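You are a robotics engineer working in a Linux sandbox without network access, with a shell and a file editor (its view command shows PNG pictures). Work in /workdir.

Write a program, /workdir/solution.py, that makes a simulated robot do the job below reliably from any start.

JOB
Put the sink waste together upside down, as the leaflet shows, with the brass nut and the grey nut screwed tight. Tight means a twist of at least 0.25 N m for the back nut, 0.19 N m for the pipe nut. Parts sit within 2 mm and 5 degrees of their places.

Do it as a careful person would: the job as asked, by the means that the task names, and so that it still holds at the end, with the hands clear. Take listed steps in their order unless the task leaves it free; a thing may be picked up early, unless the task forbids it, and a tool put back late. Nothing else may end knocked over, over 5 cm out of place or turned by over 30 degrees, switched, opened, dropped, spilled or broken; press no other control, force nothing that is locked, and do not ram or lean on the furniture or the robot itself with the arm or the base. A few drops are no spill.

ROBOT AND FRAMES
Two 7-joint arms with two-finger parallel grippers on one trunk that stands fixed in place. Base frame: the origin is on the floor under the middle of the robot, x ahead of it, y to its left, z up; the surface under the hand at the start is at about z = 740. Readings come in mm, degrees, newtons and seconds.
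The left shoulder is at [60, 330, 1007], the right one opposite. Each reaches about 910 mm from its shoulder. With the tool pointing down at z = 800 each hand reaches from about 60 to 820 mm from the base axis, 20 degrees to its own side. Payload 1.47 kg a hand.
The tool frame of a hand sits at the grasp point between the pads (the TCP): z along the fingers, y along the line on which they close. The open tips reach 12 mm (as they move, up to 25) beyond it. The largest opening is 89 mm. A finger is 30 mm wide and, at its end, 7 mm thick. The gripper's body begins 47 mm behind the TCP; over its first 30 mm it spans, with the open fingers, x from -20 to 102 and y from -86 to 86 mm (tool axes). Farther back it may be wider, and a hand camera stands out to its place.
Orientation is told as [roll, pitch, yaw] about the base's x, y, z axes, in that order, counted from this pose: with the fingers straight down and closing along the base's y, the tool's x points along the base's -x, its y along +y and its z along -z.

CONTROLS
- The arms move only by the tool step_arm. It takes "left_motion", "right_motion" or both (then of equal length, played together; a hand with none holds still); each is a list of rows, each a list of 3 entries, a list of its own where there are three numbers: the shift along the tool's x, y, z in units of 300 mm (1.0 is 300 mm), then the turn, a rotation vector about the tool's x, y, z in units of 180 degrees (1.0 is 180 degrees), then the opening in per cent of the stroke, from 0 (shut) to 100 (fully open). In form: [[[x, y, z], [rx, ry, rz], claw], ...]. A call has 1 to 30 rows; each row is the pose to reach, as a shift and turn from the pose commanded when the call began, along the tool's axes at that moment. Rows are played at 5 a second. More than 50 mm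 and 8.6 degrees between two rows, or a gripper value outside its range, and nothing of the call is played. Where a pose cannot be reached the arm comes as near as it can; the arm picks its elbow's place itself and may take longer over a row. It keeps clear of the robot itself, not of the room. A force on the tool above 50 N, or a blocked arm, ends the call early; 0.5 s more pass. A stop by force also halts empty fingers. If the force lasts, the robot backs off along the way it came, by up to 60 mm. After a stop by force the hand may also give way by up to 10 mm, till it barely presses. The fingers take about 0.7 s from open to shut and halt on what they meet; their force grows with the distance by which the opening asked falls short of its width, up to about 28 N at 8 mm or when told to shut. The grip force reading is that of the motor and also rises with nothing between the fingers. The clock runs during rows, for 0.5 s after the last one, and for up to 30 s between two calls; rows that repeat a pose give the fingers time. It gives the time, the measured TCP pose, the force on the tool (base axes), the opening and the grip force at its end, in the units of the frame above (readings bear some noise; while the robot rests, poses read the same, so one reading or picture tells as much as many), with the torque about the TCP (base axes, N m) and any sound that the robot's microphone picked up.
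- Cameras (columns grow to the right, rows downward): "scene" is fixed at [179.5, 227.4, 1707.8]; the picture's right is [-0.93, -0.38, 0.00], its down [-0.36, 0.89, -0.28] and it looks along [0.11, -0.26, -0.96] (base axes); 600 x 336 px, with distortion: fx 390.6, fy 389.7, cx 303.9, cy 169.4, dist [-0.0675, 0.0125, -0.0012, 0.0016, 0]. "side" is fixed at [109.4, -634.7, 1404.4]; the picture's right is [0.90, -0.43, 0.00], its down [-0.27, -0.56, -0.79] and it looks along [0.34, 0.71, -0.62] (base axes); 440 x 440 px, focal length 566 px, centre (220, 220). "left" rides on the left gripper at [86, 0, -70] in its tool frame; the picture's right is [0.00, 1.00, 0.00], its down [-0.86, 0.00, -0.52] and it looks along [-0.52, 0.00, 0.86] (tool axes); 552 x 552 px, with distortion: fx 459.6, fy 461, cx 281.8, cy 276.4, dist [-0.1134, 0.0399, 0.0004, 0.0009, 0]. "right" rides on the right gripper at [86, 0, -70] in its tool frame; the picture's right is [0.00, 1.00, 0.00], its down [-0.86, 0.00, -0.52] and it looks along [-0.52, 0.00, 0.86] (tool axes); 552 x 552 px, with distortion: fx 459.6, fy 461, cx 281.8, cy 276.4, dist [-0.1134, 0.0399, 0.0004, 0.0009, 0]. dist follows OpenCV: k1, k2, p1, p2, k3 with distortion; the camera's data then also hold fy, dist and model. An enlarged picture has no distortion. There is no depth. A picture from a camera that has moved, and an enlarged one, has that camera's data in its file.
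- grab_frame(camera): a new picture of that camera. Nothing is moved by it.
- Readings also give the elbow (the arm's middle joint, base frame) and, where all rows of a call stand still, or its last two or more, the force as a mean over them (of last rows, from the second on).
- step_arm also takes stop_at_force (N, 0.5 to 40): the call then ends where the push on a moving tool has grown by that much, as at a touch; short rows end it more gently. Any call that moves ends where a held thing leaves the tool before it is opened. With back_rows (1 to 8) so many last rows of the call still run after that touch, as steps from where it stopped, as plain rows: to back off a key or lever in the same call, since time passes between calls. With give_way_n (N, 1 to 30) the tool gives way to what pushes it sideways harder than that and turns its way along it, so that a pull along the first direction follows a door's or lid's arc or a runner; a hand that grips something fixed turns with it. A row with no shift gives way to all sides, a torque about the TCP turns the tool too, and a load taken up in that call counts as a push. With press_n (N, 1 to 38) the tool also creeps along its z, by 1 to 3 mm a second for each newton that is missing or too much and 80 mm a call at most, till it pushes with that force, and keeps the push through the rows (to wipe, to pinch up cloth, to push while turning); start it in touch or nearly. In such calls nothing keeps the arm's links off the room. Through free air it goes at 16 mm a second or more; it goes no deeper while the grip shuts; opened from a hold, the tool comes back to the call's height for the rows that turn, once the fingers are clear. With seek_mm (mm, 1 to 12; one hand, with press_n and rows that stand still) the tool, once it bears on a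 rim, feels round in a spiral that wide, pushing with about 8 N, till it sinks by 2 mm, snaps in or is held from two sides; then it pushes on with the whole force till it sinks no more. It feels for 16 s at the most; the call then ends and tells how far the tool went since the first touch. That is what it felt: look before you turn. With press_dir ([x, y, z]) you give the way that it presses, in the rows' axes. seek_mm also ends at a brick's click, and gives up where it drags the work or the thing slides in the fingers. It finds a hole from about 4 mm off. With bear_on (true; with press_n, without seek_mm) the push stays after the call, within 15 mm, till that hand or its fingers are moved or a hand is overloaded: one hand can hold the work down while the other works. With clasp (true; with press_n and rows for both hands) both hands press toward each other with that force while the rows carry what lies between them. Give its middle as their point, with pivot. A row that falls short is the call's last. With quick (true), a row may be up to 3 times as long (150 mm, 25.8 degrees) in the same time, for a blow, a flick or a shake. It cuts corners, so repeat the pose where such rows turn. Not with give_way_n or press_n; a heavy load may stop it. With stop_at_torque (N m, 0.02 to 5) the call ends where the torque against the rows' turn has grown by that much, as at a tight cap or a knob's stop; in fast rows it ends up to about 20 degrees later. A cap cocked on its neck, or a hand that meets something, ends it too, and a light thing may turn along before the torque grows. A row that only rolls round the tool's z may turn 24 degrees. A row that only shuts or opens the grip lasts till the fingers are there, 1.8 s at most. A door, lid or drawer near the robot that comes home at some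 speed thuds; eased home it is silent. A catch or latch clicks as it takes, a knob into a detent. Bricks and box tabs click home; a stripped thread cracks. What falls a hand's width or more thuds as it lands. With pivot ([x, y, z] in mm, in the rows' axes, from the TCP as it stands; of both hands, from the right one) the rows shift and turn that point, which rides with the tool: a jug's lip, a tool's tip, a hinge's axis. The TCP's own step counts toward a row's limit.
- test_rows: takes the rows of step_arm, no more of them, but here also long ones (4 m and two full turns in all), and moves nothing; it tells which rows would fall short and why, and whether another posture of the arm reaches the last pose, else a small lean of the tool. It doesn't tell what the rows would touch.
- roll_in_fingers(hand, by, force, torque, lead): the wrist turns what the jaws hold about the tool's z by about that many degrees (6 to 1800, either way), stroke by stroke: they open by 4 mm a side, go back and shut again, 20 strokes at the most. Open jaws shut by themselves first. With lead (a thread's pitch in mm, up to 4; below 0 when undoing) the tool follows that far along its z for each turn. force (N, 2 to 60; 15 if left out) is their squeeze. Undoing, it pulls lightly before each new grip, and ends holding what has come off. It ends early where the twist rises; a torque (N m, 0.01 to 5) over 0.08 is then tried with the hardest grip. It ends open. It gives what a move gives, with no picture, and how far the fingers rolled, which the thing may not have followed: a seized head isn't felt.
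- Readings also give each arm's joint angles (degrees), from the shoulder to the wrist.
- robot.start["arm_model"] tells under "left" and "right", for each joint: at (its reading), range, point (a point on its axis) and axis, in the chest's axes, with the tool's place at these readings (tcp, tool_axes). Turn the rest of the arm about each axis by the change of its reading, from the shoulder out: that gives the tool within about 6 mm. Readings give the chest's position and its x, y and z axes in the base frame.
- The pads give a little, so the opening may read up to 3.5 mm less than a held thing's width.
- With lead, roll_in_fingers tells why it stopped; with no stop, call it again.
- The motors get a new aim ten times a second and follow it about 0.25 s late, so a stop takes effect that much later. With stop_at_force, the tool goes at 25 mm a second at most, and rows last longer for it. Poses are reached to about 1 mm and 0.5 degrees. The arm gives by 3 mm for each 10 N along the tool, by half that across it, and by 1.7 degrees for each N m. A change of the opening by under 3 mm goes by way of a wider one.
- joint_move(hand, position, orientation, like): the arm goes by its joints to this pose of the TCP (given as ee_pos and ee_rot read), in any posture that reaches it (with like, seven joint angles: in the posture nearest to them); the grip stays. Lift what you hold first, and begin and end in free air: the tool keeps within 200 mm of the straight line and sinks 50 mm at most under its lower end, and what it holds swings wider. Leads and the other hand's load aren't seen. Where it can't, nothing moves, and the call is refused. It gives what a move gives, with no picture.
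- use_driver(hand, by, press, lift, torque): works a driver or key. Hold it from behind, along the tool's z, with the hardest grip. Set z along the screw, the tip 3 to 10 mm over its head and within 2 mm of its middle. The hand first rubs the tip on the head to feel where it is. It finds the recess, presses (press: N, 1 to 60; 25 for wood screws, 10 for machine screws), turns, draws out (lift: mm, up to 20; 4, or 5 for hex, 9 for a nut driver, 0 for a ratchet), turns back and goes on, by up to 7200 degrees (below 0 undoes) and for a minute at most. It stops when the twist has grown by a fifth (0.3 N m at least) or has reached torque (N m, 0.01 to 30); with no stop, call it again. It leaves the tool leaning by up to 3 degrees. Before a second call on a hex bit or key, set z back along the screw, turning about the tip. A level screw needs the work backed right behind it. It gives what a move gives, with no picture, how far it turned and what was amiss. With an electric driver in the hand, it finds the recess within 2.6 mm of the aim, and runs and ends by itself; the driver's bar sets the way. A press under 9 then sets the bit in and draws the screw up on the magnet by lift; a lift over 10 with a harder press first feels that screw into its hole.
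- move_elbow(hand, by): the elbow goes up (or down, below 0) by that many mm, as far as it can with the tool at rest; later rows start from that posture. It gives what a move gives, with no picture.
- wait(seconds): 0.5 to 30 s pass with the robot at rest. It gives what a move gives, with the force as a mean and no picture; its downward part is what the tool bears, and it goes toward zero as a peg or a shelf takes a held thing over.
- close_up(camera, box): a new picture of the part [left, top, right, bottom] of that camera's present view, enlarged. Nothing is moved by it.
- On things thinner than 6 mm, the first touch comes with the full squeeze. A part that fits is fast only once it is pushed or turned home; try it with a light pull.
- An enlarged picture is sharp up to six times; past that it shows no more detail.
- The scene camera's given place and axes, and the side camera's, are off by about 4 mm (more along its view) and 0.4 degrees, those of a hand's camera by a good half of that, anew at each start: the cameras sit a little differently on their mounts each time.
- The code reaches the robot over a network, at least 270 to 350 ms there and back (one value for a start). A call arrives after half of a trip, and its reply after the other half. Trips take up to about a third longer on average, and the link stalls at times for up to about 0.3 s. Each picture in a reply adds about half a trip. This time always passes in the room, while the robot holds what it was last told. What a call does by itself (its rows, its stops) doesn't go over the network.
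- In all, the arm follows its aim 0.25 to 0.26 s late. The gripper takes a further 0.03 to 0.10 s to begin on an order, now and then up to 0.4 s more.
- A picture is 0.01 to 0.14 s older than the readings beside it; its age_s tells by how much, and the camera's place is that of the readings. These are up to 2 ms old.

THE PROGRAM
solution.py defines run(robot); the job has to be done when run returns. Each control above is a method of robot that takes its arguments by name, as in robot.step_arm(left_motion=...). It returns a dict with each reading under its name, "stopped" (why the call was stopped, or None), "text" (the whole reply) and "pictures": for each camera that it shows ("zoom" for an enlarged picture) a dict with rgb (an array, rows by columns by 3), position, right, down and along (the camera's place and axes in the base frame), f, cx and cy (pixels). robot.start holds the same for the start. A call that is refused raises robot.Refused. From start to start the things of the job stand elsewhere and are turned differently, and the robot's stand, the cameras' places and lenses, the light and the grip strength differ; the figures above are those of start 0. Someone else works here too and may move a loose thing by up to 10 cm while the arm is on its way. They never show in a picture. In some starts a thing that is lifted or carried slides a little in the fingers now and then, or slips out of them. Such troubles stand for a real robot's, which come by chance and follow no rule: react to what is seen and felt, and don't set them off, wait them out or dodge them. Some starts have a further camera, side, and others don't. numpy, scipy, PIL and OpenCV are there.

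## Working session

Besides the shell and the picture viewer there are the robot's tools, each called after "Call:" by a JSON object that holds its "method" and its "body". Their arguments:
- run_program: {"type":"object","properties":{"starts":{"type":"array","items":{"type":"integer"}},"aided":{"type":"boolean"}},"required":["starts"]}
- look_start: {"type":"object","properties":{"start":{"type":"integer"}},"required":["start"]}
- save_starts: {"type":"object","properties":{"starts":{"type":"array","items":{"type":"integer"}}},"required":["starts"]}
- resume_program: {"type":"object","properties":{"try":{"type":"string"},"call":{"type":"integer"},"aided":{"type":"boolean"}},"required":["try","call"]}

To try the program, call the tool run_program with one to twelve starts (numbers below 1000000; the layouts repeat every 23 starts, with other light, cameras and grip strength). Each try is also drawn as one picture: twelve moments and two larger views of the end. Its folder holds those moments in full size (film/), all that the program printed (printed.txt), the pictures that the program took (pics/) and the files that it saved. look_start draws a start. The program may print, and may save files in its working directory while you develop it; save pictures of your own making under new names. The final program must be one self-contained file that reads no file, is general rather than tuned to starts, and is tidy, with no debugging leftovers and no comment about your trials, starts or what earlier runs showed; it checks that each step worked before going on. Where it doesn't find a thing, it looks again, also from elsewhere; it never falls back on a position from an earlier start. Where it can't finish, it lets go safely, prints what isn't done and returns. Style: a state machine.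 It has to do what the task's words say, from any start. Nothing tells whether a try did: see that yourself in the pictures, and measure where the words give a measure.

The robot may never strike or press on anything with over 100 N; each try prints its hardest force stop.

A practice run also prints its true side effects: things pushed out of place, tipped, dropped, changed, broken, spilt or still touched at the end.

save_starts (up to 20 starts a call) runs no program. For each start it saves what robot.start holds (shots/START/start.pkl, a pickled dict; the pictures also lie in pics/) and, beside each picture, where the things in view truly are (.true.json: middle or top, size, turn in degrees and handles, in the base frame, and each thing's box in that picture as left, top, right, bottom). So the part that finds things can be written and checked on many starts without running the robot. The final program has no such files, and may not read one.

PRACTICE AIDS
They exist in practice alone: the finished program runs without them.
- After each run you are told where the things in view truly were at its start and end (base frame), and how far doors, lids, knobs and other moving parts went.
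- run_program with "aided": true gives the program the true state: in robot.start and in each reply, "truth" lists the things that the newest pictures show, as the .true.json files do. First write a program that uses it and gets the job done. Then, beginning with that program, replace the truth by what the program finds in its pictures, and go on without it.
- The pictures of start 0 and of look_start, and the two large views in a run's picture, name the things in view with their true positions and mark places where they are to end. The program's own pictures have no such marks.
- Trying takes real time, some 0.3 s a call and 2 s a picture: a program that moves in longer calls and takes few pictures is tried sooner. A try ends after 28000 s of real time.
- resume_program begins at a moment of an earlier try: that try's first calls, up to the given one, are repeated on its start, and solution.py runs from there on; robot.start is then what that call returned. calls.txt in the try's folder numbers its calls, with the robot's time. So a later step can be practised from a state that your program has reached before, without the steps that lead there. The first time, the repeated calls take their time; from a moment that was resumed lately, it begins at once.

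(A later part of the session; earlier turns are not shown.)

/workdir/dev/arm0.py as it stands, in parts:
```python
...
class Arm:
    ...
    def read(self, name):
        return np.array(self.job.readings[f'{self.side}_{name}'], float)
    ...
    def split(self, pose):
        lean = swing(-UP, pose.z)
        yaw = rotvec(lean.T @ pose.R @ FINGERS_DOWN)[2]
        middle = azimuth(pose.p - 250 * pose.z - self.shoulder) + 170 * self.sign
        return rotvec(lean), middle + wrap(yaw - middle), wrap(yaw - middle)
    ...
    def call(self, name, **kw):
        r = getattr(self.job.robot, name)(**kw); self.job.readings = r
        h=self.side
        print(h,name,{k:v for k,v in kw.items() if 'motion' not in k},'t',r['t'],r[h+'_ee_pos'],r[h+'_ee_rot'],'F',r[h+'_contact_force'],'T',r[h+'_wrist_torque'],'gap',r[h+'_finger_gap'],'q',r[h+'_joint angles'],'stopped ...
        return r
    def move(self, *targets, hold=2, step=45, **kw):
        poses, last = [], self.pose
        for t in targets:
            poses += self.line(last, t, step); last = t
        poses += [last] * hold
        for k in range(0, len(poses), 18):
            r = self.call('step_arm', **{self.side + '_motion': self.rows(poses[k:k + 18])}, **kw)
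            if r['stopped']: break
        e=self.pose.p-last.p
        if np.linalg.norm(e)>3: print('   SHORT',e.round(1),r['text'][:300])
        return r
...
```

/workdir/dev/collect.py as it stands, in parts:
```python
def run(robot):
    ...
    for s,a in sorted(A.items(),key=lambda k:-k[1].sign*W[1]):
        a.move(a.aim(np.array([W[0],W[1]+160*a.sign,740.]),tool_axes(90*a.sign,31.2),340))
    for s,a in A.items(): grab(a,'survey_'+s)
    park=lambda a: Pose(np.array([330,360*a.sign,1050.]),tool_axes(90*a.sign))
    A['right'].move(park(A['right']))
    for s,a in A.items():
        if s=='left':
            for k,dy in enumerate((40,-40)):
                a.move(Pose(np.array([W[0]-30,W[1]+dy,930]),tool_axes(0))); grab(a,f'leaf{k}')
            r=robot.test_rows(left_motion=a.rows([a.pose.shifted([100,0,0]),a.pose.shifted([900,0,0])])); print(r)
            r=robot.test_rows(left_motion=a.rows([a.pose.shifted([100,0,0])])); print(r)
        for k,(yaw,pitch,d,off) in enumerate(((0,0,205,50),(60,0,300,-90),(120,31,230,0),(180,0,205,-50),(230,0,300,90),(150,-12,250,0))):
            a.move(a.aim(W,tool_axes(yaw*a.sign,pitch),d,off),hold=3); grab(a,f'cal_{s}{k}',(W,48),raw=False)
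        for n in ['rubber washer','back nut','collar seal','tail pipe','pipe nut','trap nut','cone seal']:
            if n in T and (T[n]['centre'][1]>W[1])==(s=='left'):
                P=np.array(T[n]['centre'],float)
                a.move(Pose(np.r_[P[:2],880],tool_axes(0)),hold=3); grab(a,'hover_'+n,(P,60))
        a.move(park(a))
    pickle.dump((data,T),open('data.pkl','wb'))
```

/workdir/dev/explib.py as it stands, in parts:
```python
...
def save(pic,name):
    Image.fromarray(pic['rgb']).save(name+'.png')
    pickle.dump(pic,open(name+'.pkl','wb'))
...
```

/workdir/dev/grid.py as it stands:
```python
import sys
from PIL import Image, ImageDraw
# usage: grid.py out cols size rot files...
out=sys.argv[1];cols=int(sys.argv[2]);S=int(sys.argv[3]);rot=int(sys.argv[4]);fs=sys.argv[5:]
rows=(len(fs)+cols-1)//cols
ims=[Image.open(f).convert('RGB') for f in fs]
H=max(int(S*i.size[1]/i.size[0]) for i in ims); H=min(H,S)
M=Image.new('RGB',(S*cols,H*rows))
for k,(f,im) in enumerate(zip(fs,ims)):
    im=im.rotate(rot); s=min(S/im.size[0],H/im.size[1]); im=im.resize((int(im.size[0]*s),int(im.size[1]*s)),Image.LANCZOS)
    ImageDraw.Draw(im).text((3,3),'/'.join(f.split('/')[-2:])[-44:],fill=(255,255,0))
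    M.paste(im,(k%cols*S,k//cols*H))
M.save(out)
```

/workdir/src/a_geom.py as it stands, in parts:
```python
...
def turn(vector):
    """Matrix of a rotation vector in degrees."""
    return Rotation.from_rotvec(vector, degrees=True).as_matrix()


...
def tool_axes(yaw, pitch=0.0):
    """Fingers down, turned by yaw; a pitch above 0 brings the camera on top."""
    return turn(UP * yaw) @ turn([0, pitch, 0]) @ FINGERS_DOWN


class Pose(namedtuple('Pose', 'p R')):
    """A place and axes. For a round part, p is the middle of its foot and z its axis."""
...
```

Call:
{"method": "run_program", "body": {"starts": [23,26], "aided": true}}

```text
start 23: the program ran to its end; ended at 106 s after 64 calls; force stops 0; side effects: none; picture: runs/015_start23/film.png
truly, at the start (base frame, mm): rubber washer middle [430.0, 175.0, 758.0], turned -90.0 degrees; fibre washer middle [335.0, 175.0, 758.0], turned -90.0 degrees; collar seal middle [236.0, 165.0, 747.0], turned 45.0 degrees; tail pipe middle [373.0, -180.0, 795.0], turned 45.0 degrees; trap nut middle [247.0, -183.0, 750.0], turned -47.0 degrees; cone seal middle [321.0, 93.0, 755.0], turned 125.0 degrees; back nut middle [425.0, 87.0, 755.0], turned -90.0 degrees; pipe nut middle [479.0, -26.0, 761.0], turned 149.0 degrees; teal cloth middle [383.0, 334.0, 758.0]; sink waste middle [380.0, -10.0, 771.0], turned -90.0 degrees; leaflet middle [667.0, -12.0, 873.0], turned -91.0 degrees; parts board middle [380.0, -10.0, 748.0], turned -90.0 degrees; orange towel middle [624.0, 346.0, 760.0]; linen tray middle [480.0, -390.0, 763.0], turned -90.0 degrees
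truly, at the end (base frame, mm): rubber washer middle [430.0, 175.0, 758.0], turned -90.0 degrees; fibre washer middle [335.0, 175.0, 758.0], turned -90.0 degrees; collar seal middle [236.0, 165.0, 747.0], turned 45.0 degrees; tail pipe middle [373.0, -180.0, 795.0], turned 45.0 degrees; trap nut middle [247.0, -183.0, 750.0], turned -47.0 degrees; cone seal middle [321.0, 93.0, 755.0], turned 125.0 degrees; back nut middle [425.0, 87.0, 755.0], turned -90.0 degrees; pipe nut middle [479.0, -26.0, 761.0], turned 149.0 degrees; teal cloth middle [383.0, 334.0, 758.0]; linen tray middle [480.0, -390.0, 763.0], turned -90.0 degrees; divider middle [390.0, -550.0, 774.0], turned 0.0 degrees; divider middle [390.0, -595.0, 774.0], turned 0.0 degrees; slotted block middle [390.0, -595.0, 749.0], turned 0.0 degrees; divider middle [390.0, -640.0, 774.0], turned 0.0 degrees; orange towel middle [624.0, 346.0, 760.0]
03]
left_finger_gap: 88.7
left_grasp_force: 0.0
left_joint angles: [-5.8, -41.7, -0.5, 138.1, -0.5, 83.5, -96.3]
l
right step_arm {} t 79.6 [398.5, -60.7, 875.7] [-0.1, -0.1, 179.9] F [-0.3, 0.0, 0.4] T [-0.01, 0.03, 0.0] gap 88.9 q [66.7, 0.2, -28.3, 132.9, 0.3, 46.9, 38.3] stopped None
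right step_arm {} t 82.8 [492.5, -2.7, 957.8] [0.2, 0.0, 130.2] F [-0.5, 0.6, 0.2] T [0.01, 0.01, 0.0] gap 88.9 q [66.6, 16.9, -33.4, 100.2, 10.0, 66.1, 80.1] stopped None
right step_arm {} t 87.0 [442.8, 24.3, 901.5] [0.0, -12.0, -150.3] F [0.2, 0.0, -0.5] T [-0.01, 0.0, 0.0] gap 88.9 q [56.4, 23.4, -17.4, 96.5, 9.3, 73.2, 6.3] stopped None
right step_arm {} t 91.9 [384.1, -150.4, 882.4] [-1.3, 1.0, -21.4] F [-0.8, -0.6, -0.5] T [0.0, 0.02, -0.01] gap 88.9 q [47.0, -11.5, -17.8, 143.2, -4.6, 49.5, -126.0] stopped None
right step_arm {} t 93.9 [370.7, -180.9, 882.2] [-0.2, 0.0, -0.2] F [0.7, 0.3, -0.2] T [0.0, 0.01, 0.0] gap 88.9 q [49.9, -18.7, -24.1, 149.3, -10.3, 48.5, -146.0] stopped None
   SHORT [-2.3 -0.9  2.2] t: 93.9
left_ee_pos: [327.8, 361.2, 1052.7]
left_ee_rot: [0.0, -0.2, 89.8]
left_contact_force: [0.5, 0.1, -0.7]
left_mean force: [0.08, 0.01, -0.07]
left_wrist_torque: [0.01, -0.02, 0.01]
left_finger_gap: 88.7
left_grasp_force: 0.0
left_joint angles: [-5.7, -41.7, -0.5, 138.1, -0.6, 83.5, -96.2]
lef
right step_arm {} t 97.3 [479.1, -26.8, 880.2] [0.0, -0.2, 0.2] F [0.8, -0.2, -0.8] T [0.0, -0.01, 0.0] gap 88.9 q [54.3, 15.2, -19.5, 113.8, 6.2, 51.9, -148.7] stopped None
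right step_arm {} t 101.1 [247.7, -180.1, 882.4] [0.2, 0.3, 0.2] F [0.0, -0.4, -1.0] T [0.0, 0.01, 0.02] gap 88.9 q [52.5, -44.6, -15.2, 167.0, -12.2, 57.2, -131.9] stopped None
   SHORT [0.7 2.9 2.4] t: 101.1
left_ee_pos: [327.8, 360.9, 1052.7]
left_ee_rot: [0.0, -0.2, 89.8]
left_contact_force: [-0.4, 0.5, 0.0]
left_mean force: [0.02, 0.27, 0.23]
left_wrist_torque: [-0.03, 0.0, 0.02]
left_finger_gap: 88.7
left_grasp_force: 0.0
left_joint angles: [-5.7, -41.7, -0.5, 138.1, -0.6, 83.5, -96.2]
left
right step_arm {} t 105.9 [330.3, -361.2, 1046.6] [0.1, -0.3, -90.3] F [0.0, -0.6, 0.0] T [0.0, 0.0, 0.01] gap 88.9 q [16.3, -43.5, -15.6, 138.7, -11.1, 83.7, -83.7] stopped None
   SHORT [ 0.3 -1.2 -3.4] t: 105.9
left_ee_pos: [327.8, 361.2, 1052.7]
left_ee_rot: [0.0, -0.2, 89.8]
left_contact_force: [-0.4, 0.9, 0.6]
left_mean force: [-0.09, 0.03, 0.07]
left_wrist_torque: [-0.01, -0.01, -0.01]
left_finger_gap: 88.7
left_grasp_force: 0.1
left_joint angles: [-5.7, -41.7, -0.5, 138.1, -0.6, 83.5, -96.2]

start 26: the program ran to its end; ended at 106 s after 64 calls; force stops 0; side effects: none; picture: runs/015_start26/film.png
truly, at the start (base frame, mm): rubber washer middle [630.0, 75.0, 758.0], turned -90.0 degrees; fibre washer middle [535.0, 75.0, 758.0], turned -90.0 degrees; collar seal middle [473.0, -38.0, 753.0], turned -99.0 degrees; tail pipe middle [491.0, -299.0, 795.0], turned -62.0 degrees; trap nut middle [670.0, -111.0, 758.0], turned 9.0 degrees; cone seal middle [695.0, -302.0, 752.0], turned -81.0 degrees; back nut middle [625.0, -13.0, 755.0], turned -90.0 degrees; pipe nut middle [467.0, -141.0, 758.0], turned 103.0 degrees; sink waste middle [580.0, -110.0, 771.0], turned -90.0 degrees; parts board middle [580.0, -110.0, 748.0], turned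 -90.0 degrees; linen tray middle [680.0, -490.0, 763.0], turned -90.0 degrees; leaflet middle [854.0, -102.0, 873.0], turned -89.0 degrees; teal cloth middle [583.0, 234.0, 758.0]
truly, at the end (base frame, mm): rubber washer middle [630.0, 75.0, 758.0], turned -90.0 degrees; fibre washer middle [535.0, 75.0, 758.0], turned -90.0 degrees; collar seal middle [473.0, -38.0, 753.0], turned -99.0 degrees; tail pipe middle [491.0, -299.0, 795.0], turned -62.0 degrees; trap nut middle [670.0, -111.0, 758.0], turned 9.0 degrees; cone seal middle [695.0, -302.0, 752.0], turned -81.0 degrees; back nut middle [625.0, -13.0, 755.0], turned -90.0 degrees; pipe nut middle [467.0, -141.0, 758.0], turned 103.0 degrees; teal cloth middle [583.0, 234.0, 758.0]
.9 q [5.2, 45.1, 43.8, 63.5, -29.5, 81.9, -76.1] stopped None
right step_arm {} t 73.0 [563.0, -142.0, 897.2] [0.4, 30.9, -119.9] F [0.1, -1.0, 0.1] T [-0.01, 0.01, 0.01] gap 88.9 q [-49.4, 16.1, 66.9, 130.8, 18.6, 21.5, -62.3] stopped None
right step_arm {} t 76.7 [599.4, -160.5, 876.9] [-0.1, 0.0, -180.0] F [0.8, 0.2, 0.4] T [0.01, -0.04, -0.03] gap 88.9 q [-7.0, 25.9, 28.3, 101.3, -14.2, 56.3, 26.8] stopped None
right step_arm {} t 80.1 [693.2, -104.9, 955.2] [0.3, -0.2, 129.9] F [-0.6, 0.0, -1.0] T [0.03, -0.03, -0.01] gap 88.9 q [11.5, 47.0, 16.6, 51.5, -12.1, 83.2, 74.6] stopped None
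right step_arm {} t 84.2 [643.7, -73.5, 903.7] [-0.3, -11.7, -150.0] F [-0.3, 0.7, -0.2] T [0.01, 0.01, 0.01] gap 88.9 q [12.4, 54.0, 26.4, 48.5, -20.7, 93.0, 2.0] stopped None
right step_arm {} t 89.2 [512.9, -267.0, 883.0] [-1.7, 0.9, -21.2] F [-0.4, -0.1, 0.5] T [-0.03, -0.02, 0.0] gap 88.9 q [-59.7, 13.9, 70.5, 124.9, -17.7, 53.4, -137.4] stopped None
right step_arm {} t 91.2 [492.4, -298.7, 881.4] [0.1, -0.1, 0.0] F [0.7, -0.2, -0.5] T [0.01, 0.02, -0.01] gap 88.9 q [-85.5, 14.5, 91.5, 131.8, -19.0, 50.0, -161.5] stopped None
right step_arm {} t 94.7 [467.3, -142.7, 880.5] [-0.1, 0.0, 0.0] F [0.3, -0.4, 0.3] T [0.04, -0.02, 0.01] gap 88.9 q [-53.4, 13.8, 80.2, 128.7, -17.9, 50.4, -141.8] stopped None
right step_arm {} t 98.2 [671.2, -111.6, 882.1] [0.0, 0.0, 0.0] F [-0.6, 0.6, 0.0] T [-0.02, -0.02, 0.03] gap 88.9 q [-10.0, 50.1, 48.4, 72.1, -36.9, 73.3, -141.9] stopped None
right step_arm {} t 101.6 [691.7, -301.4, 878.5] [0.0, 0.0, 0.0] F [0.7, 0.7, 0.2] T [0.0, -0.02, -0.01] gap 88.9 q [-30.3, 47.1, 49.4, 78.7, -36.2, 70.5, -158.0] stopped None
   SHORT [-3.3  0.6 -1.5] t: 101.6
left_ee_pos: [328.8, 362.2, 1051.4]
left_ee_rot: [0.3, 0.1, 90.1]
left_contact_force: [-0.1, -0.6, 0.1]
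left_mean force: [-0.24, 0.06, -0.4]
left_wrist_torque: [0.02, -0.01, 0.0]
left_finger_gap: 88.9
left_grasp_force: 0.2
left_joint angles: [29.3, -46.4, -24.1, 137.2, -17.1, 87.1, -76.7]
l
right step_arm {} t 106.3 [327.3, -359.5, 1048.0] [0.1, 0.1, -90.1] F [0.4, 0.5, -0.3] T [-0.02, 0.03, 0.03] gap 88.9 q [-56.6, -52.9, 31.7, 137.4, 25.0, 90.8, -125.7] stopped None
   SHORT [-2.7  0.5 -2. ] t: 106.3
left_ee_pos: [328.9, 362.3, 1051.2]
left_ee_rot: [0.3, 0.1, 90.1]
left_contact_force: [0.1, 1.1, -0.2]
left_mean force: [0.36, -0.3, 0.42]
left_wrist_torque: [-0.02, -0.02, -0.03]
left_finger_gap: 88.9
left_grasp_force: 0.1
left_joint angles: [29.3, -46.4, -24.1, 137.2, -17.1, 87.1, -76.7]
```

```bash
cd /workdir; cut -c1-260 runs/015_start23/printed.txt | grep -vE "^(left_|right_)" | head -40; grep -n "stopped':" runs/015_start23/printed.txt | cut -c1-1500; cat > dev/dump.py <<'EOF'
import pickle,sys,os
from PIL import Image
d,T=pickle.load(open(sys.argv[1]+'/data.pkl','rb'))
os.makedirs('view/d',exist_ok=True)
for k,v in d.items(): Image.fromarray(v['pic']['rgb']).save('view/d/'+k.replace(' ','_')+'.png')
print(list(d))
EOF
python3 dev/dump.py runs/015_start26; cd view/d; python3 ../../dev/grid.py ../a.png 3 552 0 high_left.png survey_left.png leaf0.png high_right.png survey_right.png leaf1.png
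```

```text
left step_arm {} t 3.8 [460.2, 213.0, 1034.8] [0.0, 31.1, 90.2] F [0.1, 0.9, 0.6] T [-0.03, 0.04, -0.03] gap 88.7 q [25.8, -15.9, -22.6, 126.0, 26.9, 68.7, -96.0] stopped None
right step_arm {} t 7.7 [461.1, -212.4, 1035.0] [-0.1, 31.3, -89.9] F [0.0, -0.5, -1.3] T [-0.01, -0.02, 0.0] gap 88.9 q [65.1, -28.2, -54.8, 126.9, 8.8, 63.4, -81.2] stopped None
right step_arm {} t 10.5 [377.6, -207.3, 977.4] [0.0, 31.3, -89.9] F [-0.6, -0.8, 0.6] T [-0.02, 0.01, 0.02] gap 88.9 q [53.4, -42.3, -44.7, 148.7, 2.3, 55.4, -76.3] stopped None
   SHORT [-2.4 -0.1  1.9] t: 10.5
lef
left step_arm {} t 12.3 [380.4, 187.5, 976.3] [-0.1, 31.5, 89.7] F [0.7, -0.2, 0.3] T [0.01, 0.02, 0.03] gap 88.7 q [25.4, -29.5, -17.1, 147.4, 27.0, 58.2, -94.2] stopped None
right step_arm {} t 15.5 [332.3, -361.5, 1046.3] [-0.1, -0.1, -90.1] F [0.3, -0.3, -1.1] T [0.02, -0.01, -0.01] gap 88.9 q [36.6, -48.6, -28.5, 137.4, -21.0, 87.7, -72.2] stopped None
   SHORT [ 2.3 -1.5 -3.7] t: 15.5

left step_arm {} t 19.3 [348.9, 28.2, 928.3] [0.3, 0.2, 0.1] F [-0.2, 0.5, 0.6] T [0.01, -0.02, 0.01] gap 88.7 q [44.6, -7.0, 1.7, 131.2, 0.2, 56.1, -133.8] stopped None
left step_arm {} t 21.4 [350.5, -45.5, 931.8] [-0.2, -0.1, 0.0] F [0.7, -0.5, 0.1] T [0.02, 0.03, 0.03] gap 88.7 q [47.0, 2.9, 5.3, 119.5, -0.3, 57.4, -127.4] stopped None
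   SHORT [0.5 4.5 1.8] t: 21.4
{'stopped': None, 'text': 'left hand would fall short: row 2 (row 2: the arm is stretched; short by 599.0 mm and 0.0 degrees; no clear posture reaches the last pose from here)', 'left hand would fall short': 'row 2 (row 2: the arm is stretched; short by 599.0 
{'stopped': None, 'text': 'every row is in reach', 'every row is in reach': '', 'truth': [{'name': 'rubber washer', 'centre': [430.0, 175.0, 758.0], 'size': [68.0, 68.0, 5.0], 'yaw': -90.0, 'tilt': 0, 'foot_top_z': [756.0, 761.0]}, {'name': 'fibre washer', 'ce
left step_arm {} t 24.4 [360.6, -61.2, 875.7] [-0.1, -0.1, 0.0] F [-0.4, 0.6, 0.0] T [0.0, -0.01, 0.03] gap 88.7 q [46.9, 10.7, 5.8, 119.8, -1.4, 49.5, -126.5] stopped None
left step_arm {} t 28.1 [267.0, -26.5, 956.8] [0.1, -0.3, 59.8] F [-0.5, -0.7, -0.4] T [0.03, 0.02, -0.02] gap 88.7 q [49.7, -10.2, 9.8, 129.5, 1.8, 60.7, -61.8] stopped None
left step_arm {} t 31.9 [361.6, 22.0, 896.2] [0.2, 31.3, 120.1] F [-0.3, 0.0, 0.0] T [0.0, 0.04, 0.02] gap 88.7 q [53.0, -14.1, -4.9, 156.4, 36.5, 8.7, -46.8] stopped None
left step_arm {} t 35.9 [399.5, -60.0, 876.9] [-0.4, 0.2, -179.8] F [-0.7, -0.6, 0.5] T [0.01, 0.02, -0.02] gap 88.7 q [40.7, 15.0, 9.0, 113.8, -3.4, 51.6, 51.6] stopped None
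left step_arm {} t 39.2 [358.4, 102.3, 955.3] [-0.1, -0.2, -130.1] F [-0.5, 0.2, -0.2] T [0.02, -0.04, -0.02] gap 88.7 q [36.8, -17.2, 0.4, 136.5, 0.4, 60.8, 86.8] stopped None
   SHORT [ 2.7  1.3 -2.2] t: 39.2
lef
left step_arm {} t 43.3 [440.9, -48.2, 903.0] [0.2, -12.0, 149.9] F [0.0, -0.1, 0.6] T [0.03, -0.02, -0.01] gap 88.7 q [38.6, 25.3, 6.1, 92.4, 0.6, 74.0, 14.0] stopped None
left step_arm {} t 48.2 [431.5, 143.0, 884.1] [1.2, 1.0, 21.4] F [0.4, -0.7, -0.1] T [-0.02, 0.02, 0.01] gap 88.7 q [17.5, -2.7, 9.2, 134.2, 0.5, 50.0, -132.3] stopped None
left step_arm {} t 50.2 [430.6, 176.4, 880.1] [0.2, -0.1, 0.2] F [0.5, -0.1, -0.8] T [-0.01, 0.01, -0.02] gap 88.7 q [16.4, -6.0, 6.2, 139.0, 0.6, 47.0, -157.7] stopped None
left step_arm {} t 53.0 [427.3, 87.7, 877.7] [0.1, 0.0, -0.3] F [-0.8, -0.3, -0.2] T [0.0, 0.01, -0.01] gap 88.7 q [21.4, 1.3, 12.1, 131.2, -0.5, 47.5, -146.4] stopped None
   SHORT [ 2.3  0.7 -2.3] t: 53.0
left step_arm {} t 56.4 [234.0, 164.3, 880.1] [-0.3, 0.2, 0.2] F [0.2, -0.6, 1.0] T [-0.01, 0.02, 0.0] gap 88.7 q [33.2, -43.9, 10.9, 167.5, 9.5, 56.1, -144.0] stopped None
left step_arm {} t 59.4 [321.8, 92.8, 880.1] [0.0, -0.1, 0.2] F [0.8, 0.0, 0.7] T [0.01, -0.01, 0.01] gap 88.7 q [29.3, -15.7, 12.9, 148.2, 4.6, 47.1, -141.2] stopped None
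left step_arm {} t 64.0 [327.8, 361.4, 1052.8] [0.0, -0.2, 89.8] F [-0.1, -0.4, -0.4] T [0.0, -0.03, -0.03] gap 88.7 q [-5.8, -41.7, -0.5, 138.1, -0.5, 83.5, -96.3] stopped None
   SHORT [-2.2  1.4  2.8] t: 64.0
l
right step_arm {} t 68.0 [359.5, -57.6, 878.8] [0.1, -0.1, 0.2] F [-1.1, 0.4, -0.1] T [-0.01, 0.02, -0.01] gap 88.9 q [81.1, -6.7, -38.5, 138.4, -5.7, 46.8, -133.5] stopped None
   SHORT [-0.3  2.4  2.5] t: 68.0
l
right step_arm {} t 71.8 [421.6, 92.4, 955.4] [-0.1, 0.3, -59.8] F [0.3, 0.5, 0.8] T [0.01, 0.0, 0.0] gap 88.9 q [82.1, 20.9, -38.5, 96.8, 14.2, 67.2, -80.3] stopped None
   SHORT [-1.6 -2.7 -2.1] t: 71.8
l
right step_arm {} t 75.7 [364.2, -40.2, 899.5] [0.5, 31.1, -119.8] F [0.3, -0.5, -0.6] T [0.0, -0.01, -0.03] gap 88.9 q [76.1, -21.0, -38.6, 159.9, -8.7, 7.8, -15.7] stopped None
   SHORT [2.6 1.7 2.9] t: 75.7
l
38:{'stopped': None, 'text': 'left hand would fall short: row 2 (row 2: the arm is stretched; short by 599.0 mm and 0.0 degrees; no clear posture reaches the last pose from here)', 'left hand would fall short': 'row 2 (row 2: the arm is stretched; short by 599.0 mm and 0.0 degrees; no clear posture reaches the last pose from here)', 'truth': [{'name': 'rubber washer', 'centre': [430.0, 175.0, 758.0], 'size': [68.0, 68.0, 5.0], 'yaw': -90.0, 'tilt': 0, 'foot_top_z': [756.0, 761.0]}, {'name': 'fibre washer', 'centre': [335.0, 175.0, 758.0], 'size': [68.0, 68.0, 4.0], 'yaw': -90.0, 'tilt': 0, 'foot_top_z': [756.0, 760.0]}, {'name': 'collar seal', 'centre': [236.0, 165.0, 747.0], 'size': [41.0, 41.0, 15.0], 'yaw': 45.0, 'tilt': 0, 'foot_top_z': [740.0, 755.0]}, {'name': 'tail pipe', 'centre': [373.0, -180.0, 795.0], 'size': [41.0, 41.0, 95.0], 'yaw': 45.0, 'tilt': 0, 'foot_top_z': [748.0, 843.0]}, {'name': 'trap nut', 'centre': [247.0, -183.0,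 750.0], 'size': [54.0, 54.0, 20.0], 'yaw': -47.0, 'tilt': 0, 'foot_top_z': [740.0, 760.0]}, {'name': 'cone seal', 'centre': [321.0, 93.0, 755.0], 'size': [42.0, 42.0, 14.0], 'yaw': 125.0, 'tilt': 0, 'foot_top_z': [748.0, 762.0]}, {'name': 'back nut', 'centre': [425.0, 87.0, 755.0], 'size': [68.0, 68.0, 15.0], 'yaw': -90.0, 'tilt': 0, 'foot_top_z': [748.0, 763.0]}, {'name': 'pipe nut', 'centre': [479.0, -26.0, 761.0], 'size': [54.0, 54.0, 26.0], 'yaw': 149.0, 'tilt': 0, 'foot_top_z': [748.0, 774.0]}, {'name': 'sink waste', 'centre': [380.0, 
39:{'stopped': None, 'text': 'every row is in reach', 'every row is in reach': '', 'truth': [{'name': 'rubber washer', 'centre': [430.0, 175.0, 758.0], 'size': [68.0, 68.0, 5.0], 'yaw': -90.0, 'tilt': 0, 'foot_top_z': [756.0, 761.0]}, {'name': 'fibre washer', 'centre': [335.0, 175.0, 758.0], 'size': [68.0, 68.0, 4.0], 'yaw': -90.0, 'tilt': 0, 'foot_top_z': [756.0, 760.0]}, {'name': 'collar seal', 'centre': [236.0, 165.0, 747.0], 'size': [41.0, 41.0, 15.0], 'yaw': 45.0, 'tilt': 0, 'foot_top_z': [740.0, 755.0]}, {'name': 'tail pipe', 'centre': [373.0, -180.0, 795.0], 'size': [41.0, 41.0, 95.0], 'yaw': 45.0, 'tilt': 0, 'foot_top_z': [748.0, 843.0]}, {'name': 'trap nut', 'centre': [247.0, -183.0, 750.0], 'size': [54.0, 54.0, 20.0], 'yaw': -47.0, 'tilt': 0, 'foot_top_z': [740.0, 760.0]}, {'name': 'cone seal', 'centre': [321.0, 93.0, 755.0], 'size': [42.0, 42.0, 14.0], 'yaw': 125.0, 'tilt': 0, 'foot_top_z': [748.0, 762.0]}, {'name': 'back nut', 'centre': [425.0, 87.0, 755.0], 'size': [68.0, 68.0, 15.0], 'yaw': -90.0, 'tilt': 0, 'foot_top_z': [748.0, 763.0]}, {'name': 'pipe nut', 'centre': [479.0, -26.0, 761.0], 'size': [54.0, 54.0, 26.0], 'yaw': 149.0, 'tilt': 0, 'foot_top_z': [748.0, 774.0]}, {'name': 'sink waste', 'centre': [380.0, -10.0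, 771.0], 'size': [74.0, 74.0, 46.0], 'yaw': -90.0, 'tilt': 0, 'foot_top_z': [748.0, 794.0]}, {'name': 'parts board', 'centre': [380.0, -10.0, 748.0], 'size': [480.0, 200.0, 16.0], 'yaw': -90.0, 'tilt': 0, 'foot_top_z': [740.0, 756.0]}, {'name': '
['high_left', 'high_right', 'survey_left', 'survey_right', 'leaf0', 'leaf1', 'cal_left0_zoom', 'cal_left1_zoom', 'cal_left2_zoom', 'cal_left3_zoom', 'cal_left4_zoom', 'cal_left5_zoom', 'hover_rubber washer', 'hover_rubber washer_zoom', 'hover_back nut', 'hover_back nut_zoom', 'hover_collar seal', 'hover_collar seal_zoom', 'cal_right0_zoom', 'cal_right1_zoom', 'cal_right2_zoom', 'cal_right3_zoom', 'cal_right4_zoom', 'cal_right5_zoom', 'hover_tail pipe', 'hover_tail pipe_zoom', 'hover_pipe nut', 'hover_pipe nut_zoom', 'hover_trap nut', 'hover_trap nut_zoom', 'hover_cone seal', 'hover_cone seal_zoom']
```

View /workdir/view/a.png

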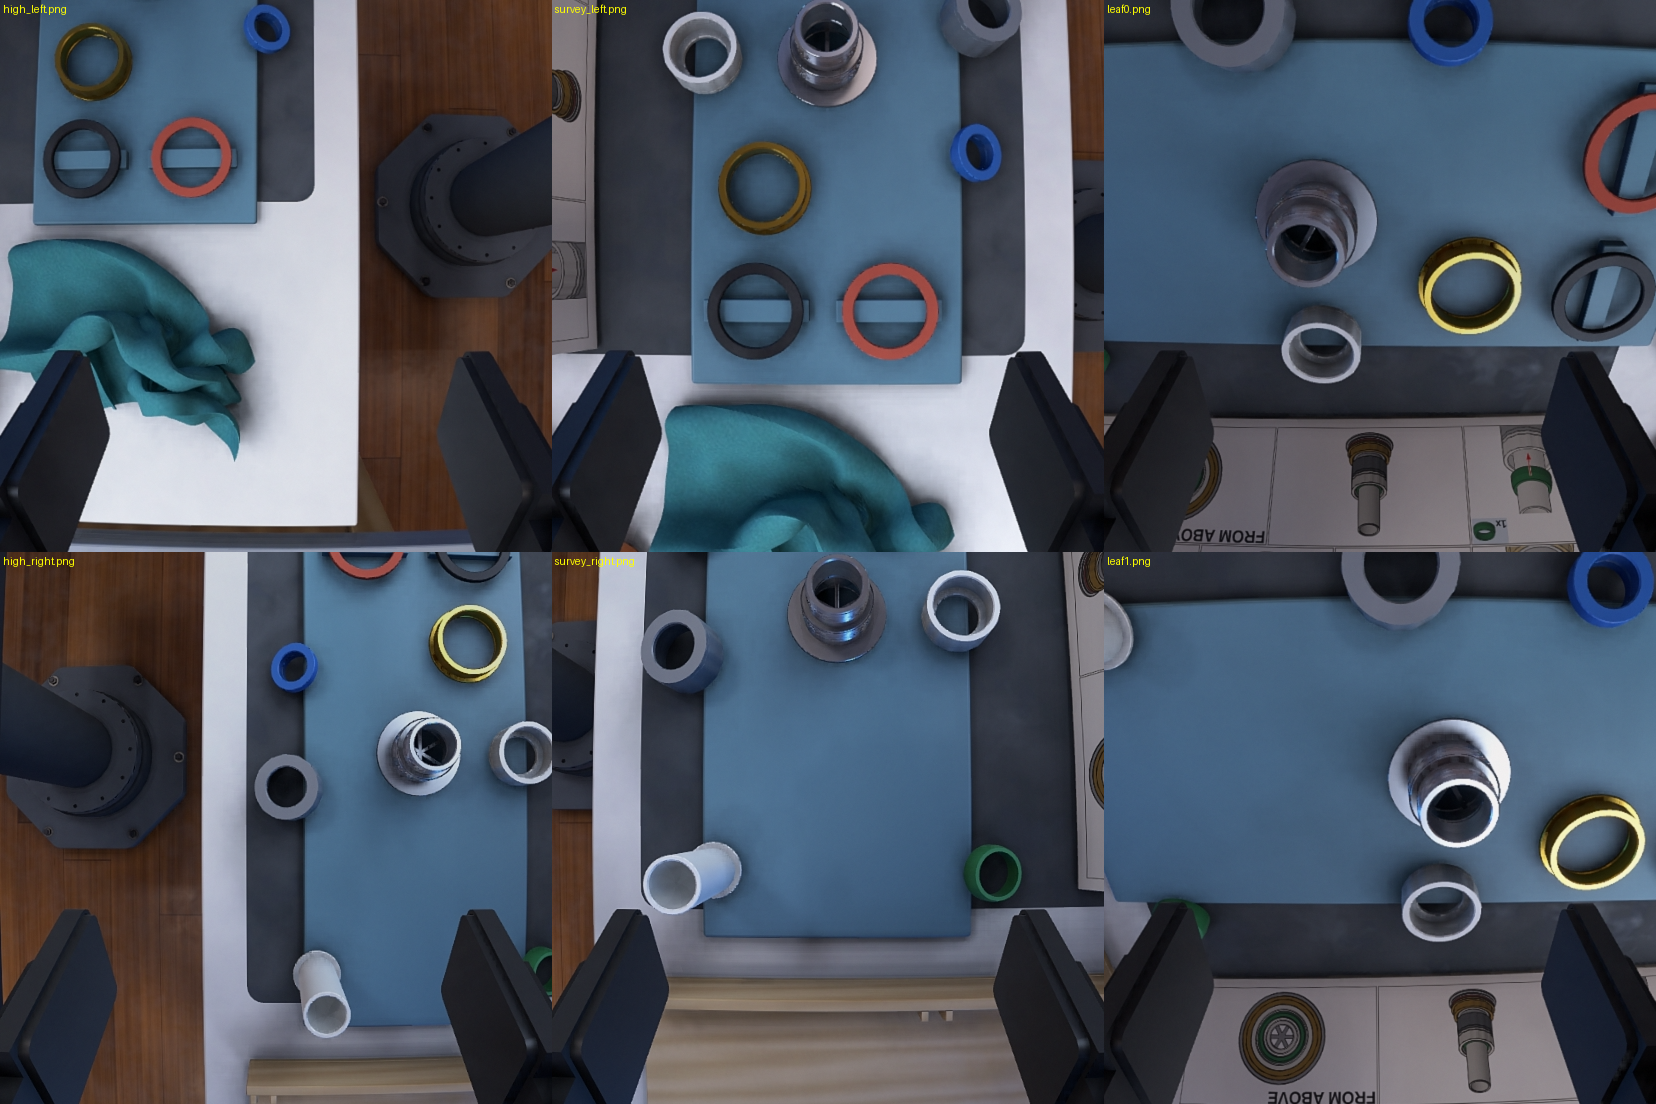

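```bash
cd /workdir; python3 - <<'EOF'
s=open('dev/collect.py').read()
s=s.replace("a.move(Pose(np.array([W[0]-30,W[1]+dy,930]),tool_axes(0)))","a.move(Pose(np.array([W[0]-10,W[1]+dy,960]),turn([0,-22,0])@tool_axes(15)))")
s='\n'.join(l for l in s.split('\n') if 'test_rows' not in l)
s=s.replace("((0,0,205,50),(60,0,300,-90),(120,31,230,0),(180,0,205,-50),(230,0,300,90),(150,-12,250,0))","((20,0,205,50),(65,0,300,-90),(110,31,230,0),(155,-14,250,0),(200,0,205,-50),(245,0,300,90))")
s=s.replace("a.move(Pose(np.r_[P[:2],880],tool_axes(0)),hold=3)","a.move(Pose(np.r_[P[:2],880],tool_axes(90*a.sign)),hold=3)")
open('dev/collect.py','w').write(s)
s=open('dev/arm0.py').read()
s=s.replace("        print(h,name,","        if VERBOSE: print(h,name,").replace("if np.linalg.norm(e)>3: print('   SHORT',e.round(1),r['text'][:300])","if np.linalg.norm(e)>8: print('   SHORT',e.round(1),r['stopped'])")
open('dev/arm0.py','w').write('VERBOSE=False\n'+s)
EOF
cat src/a_geom.py dev/arm0.py dev/collect.py > solution.py
```

```text
(no output)
```

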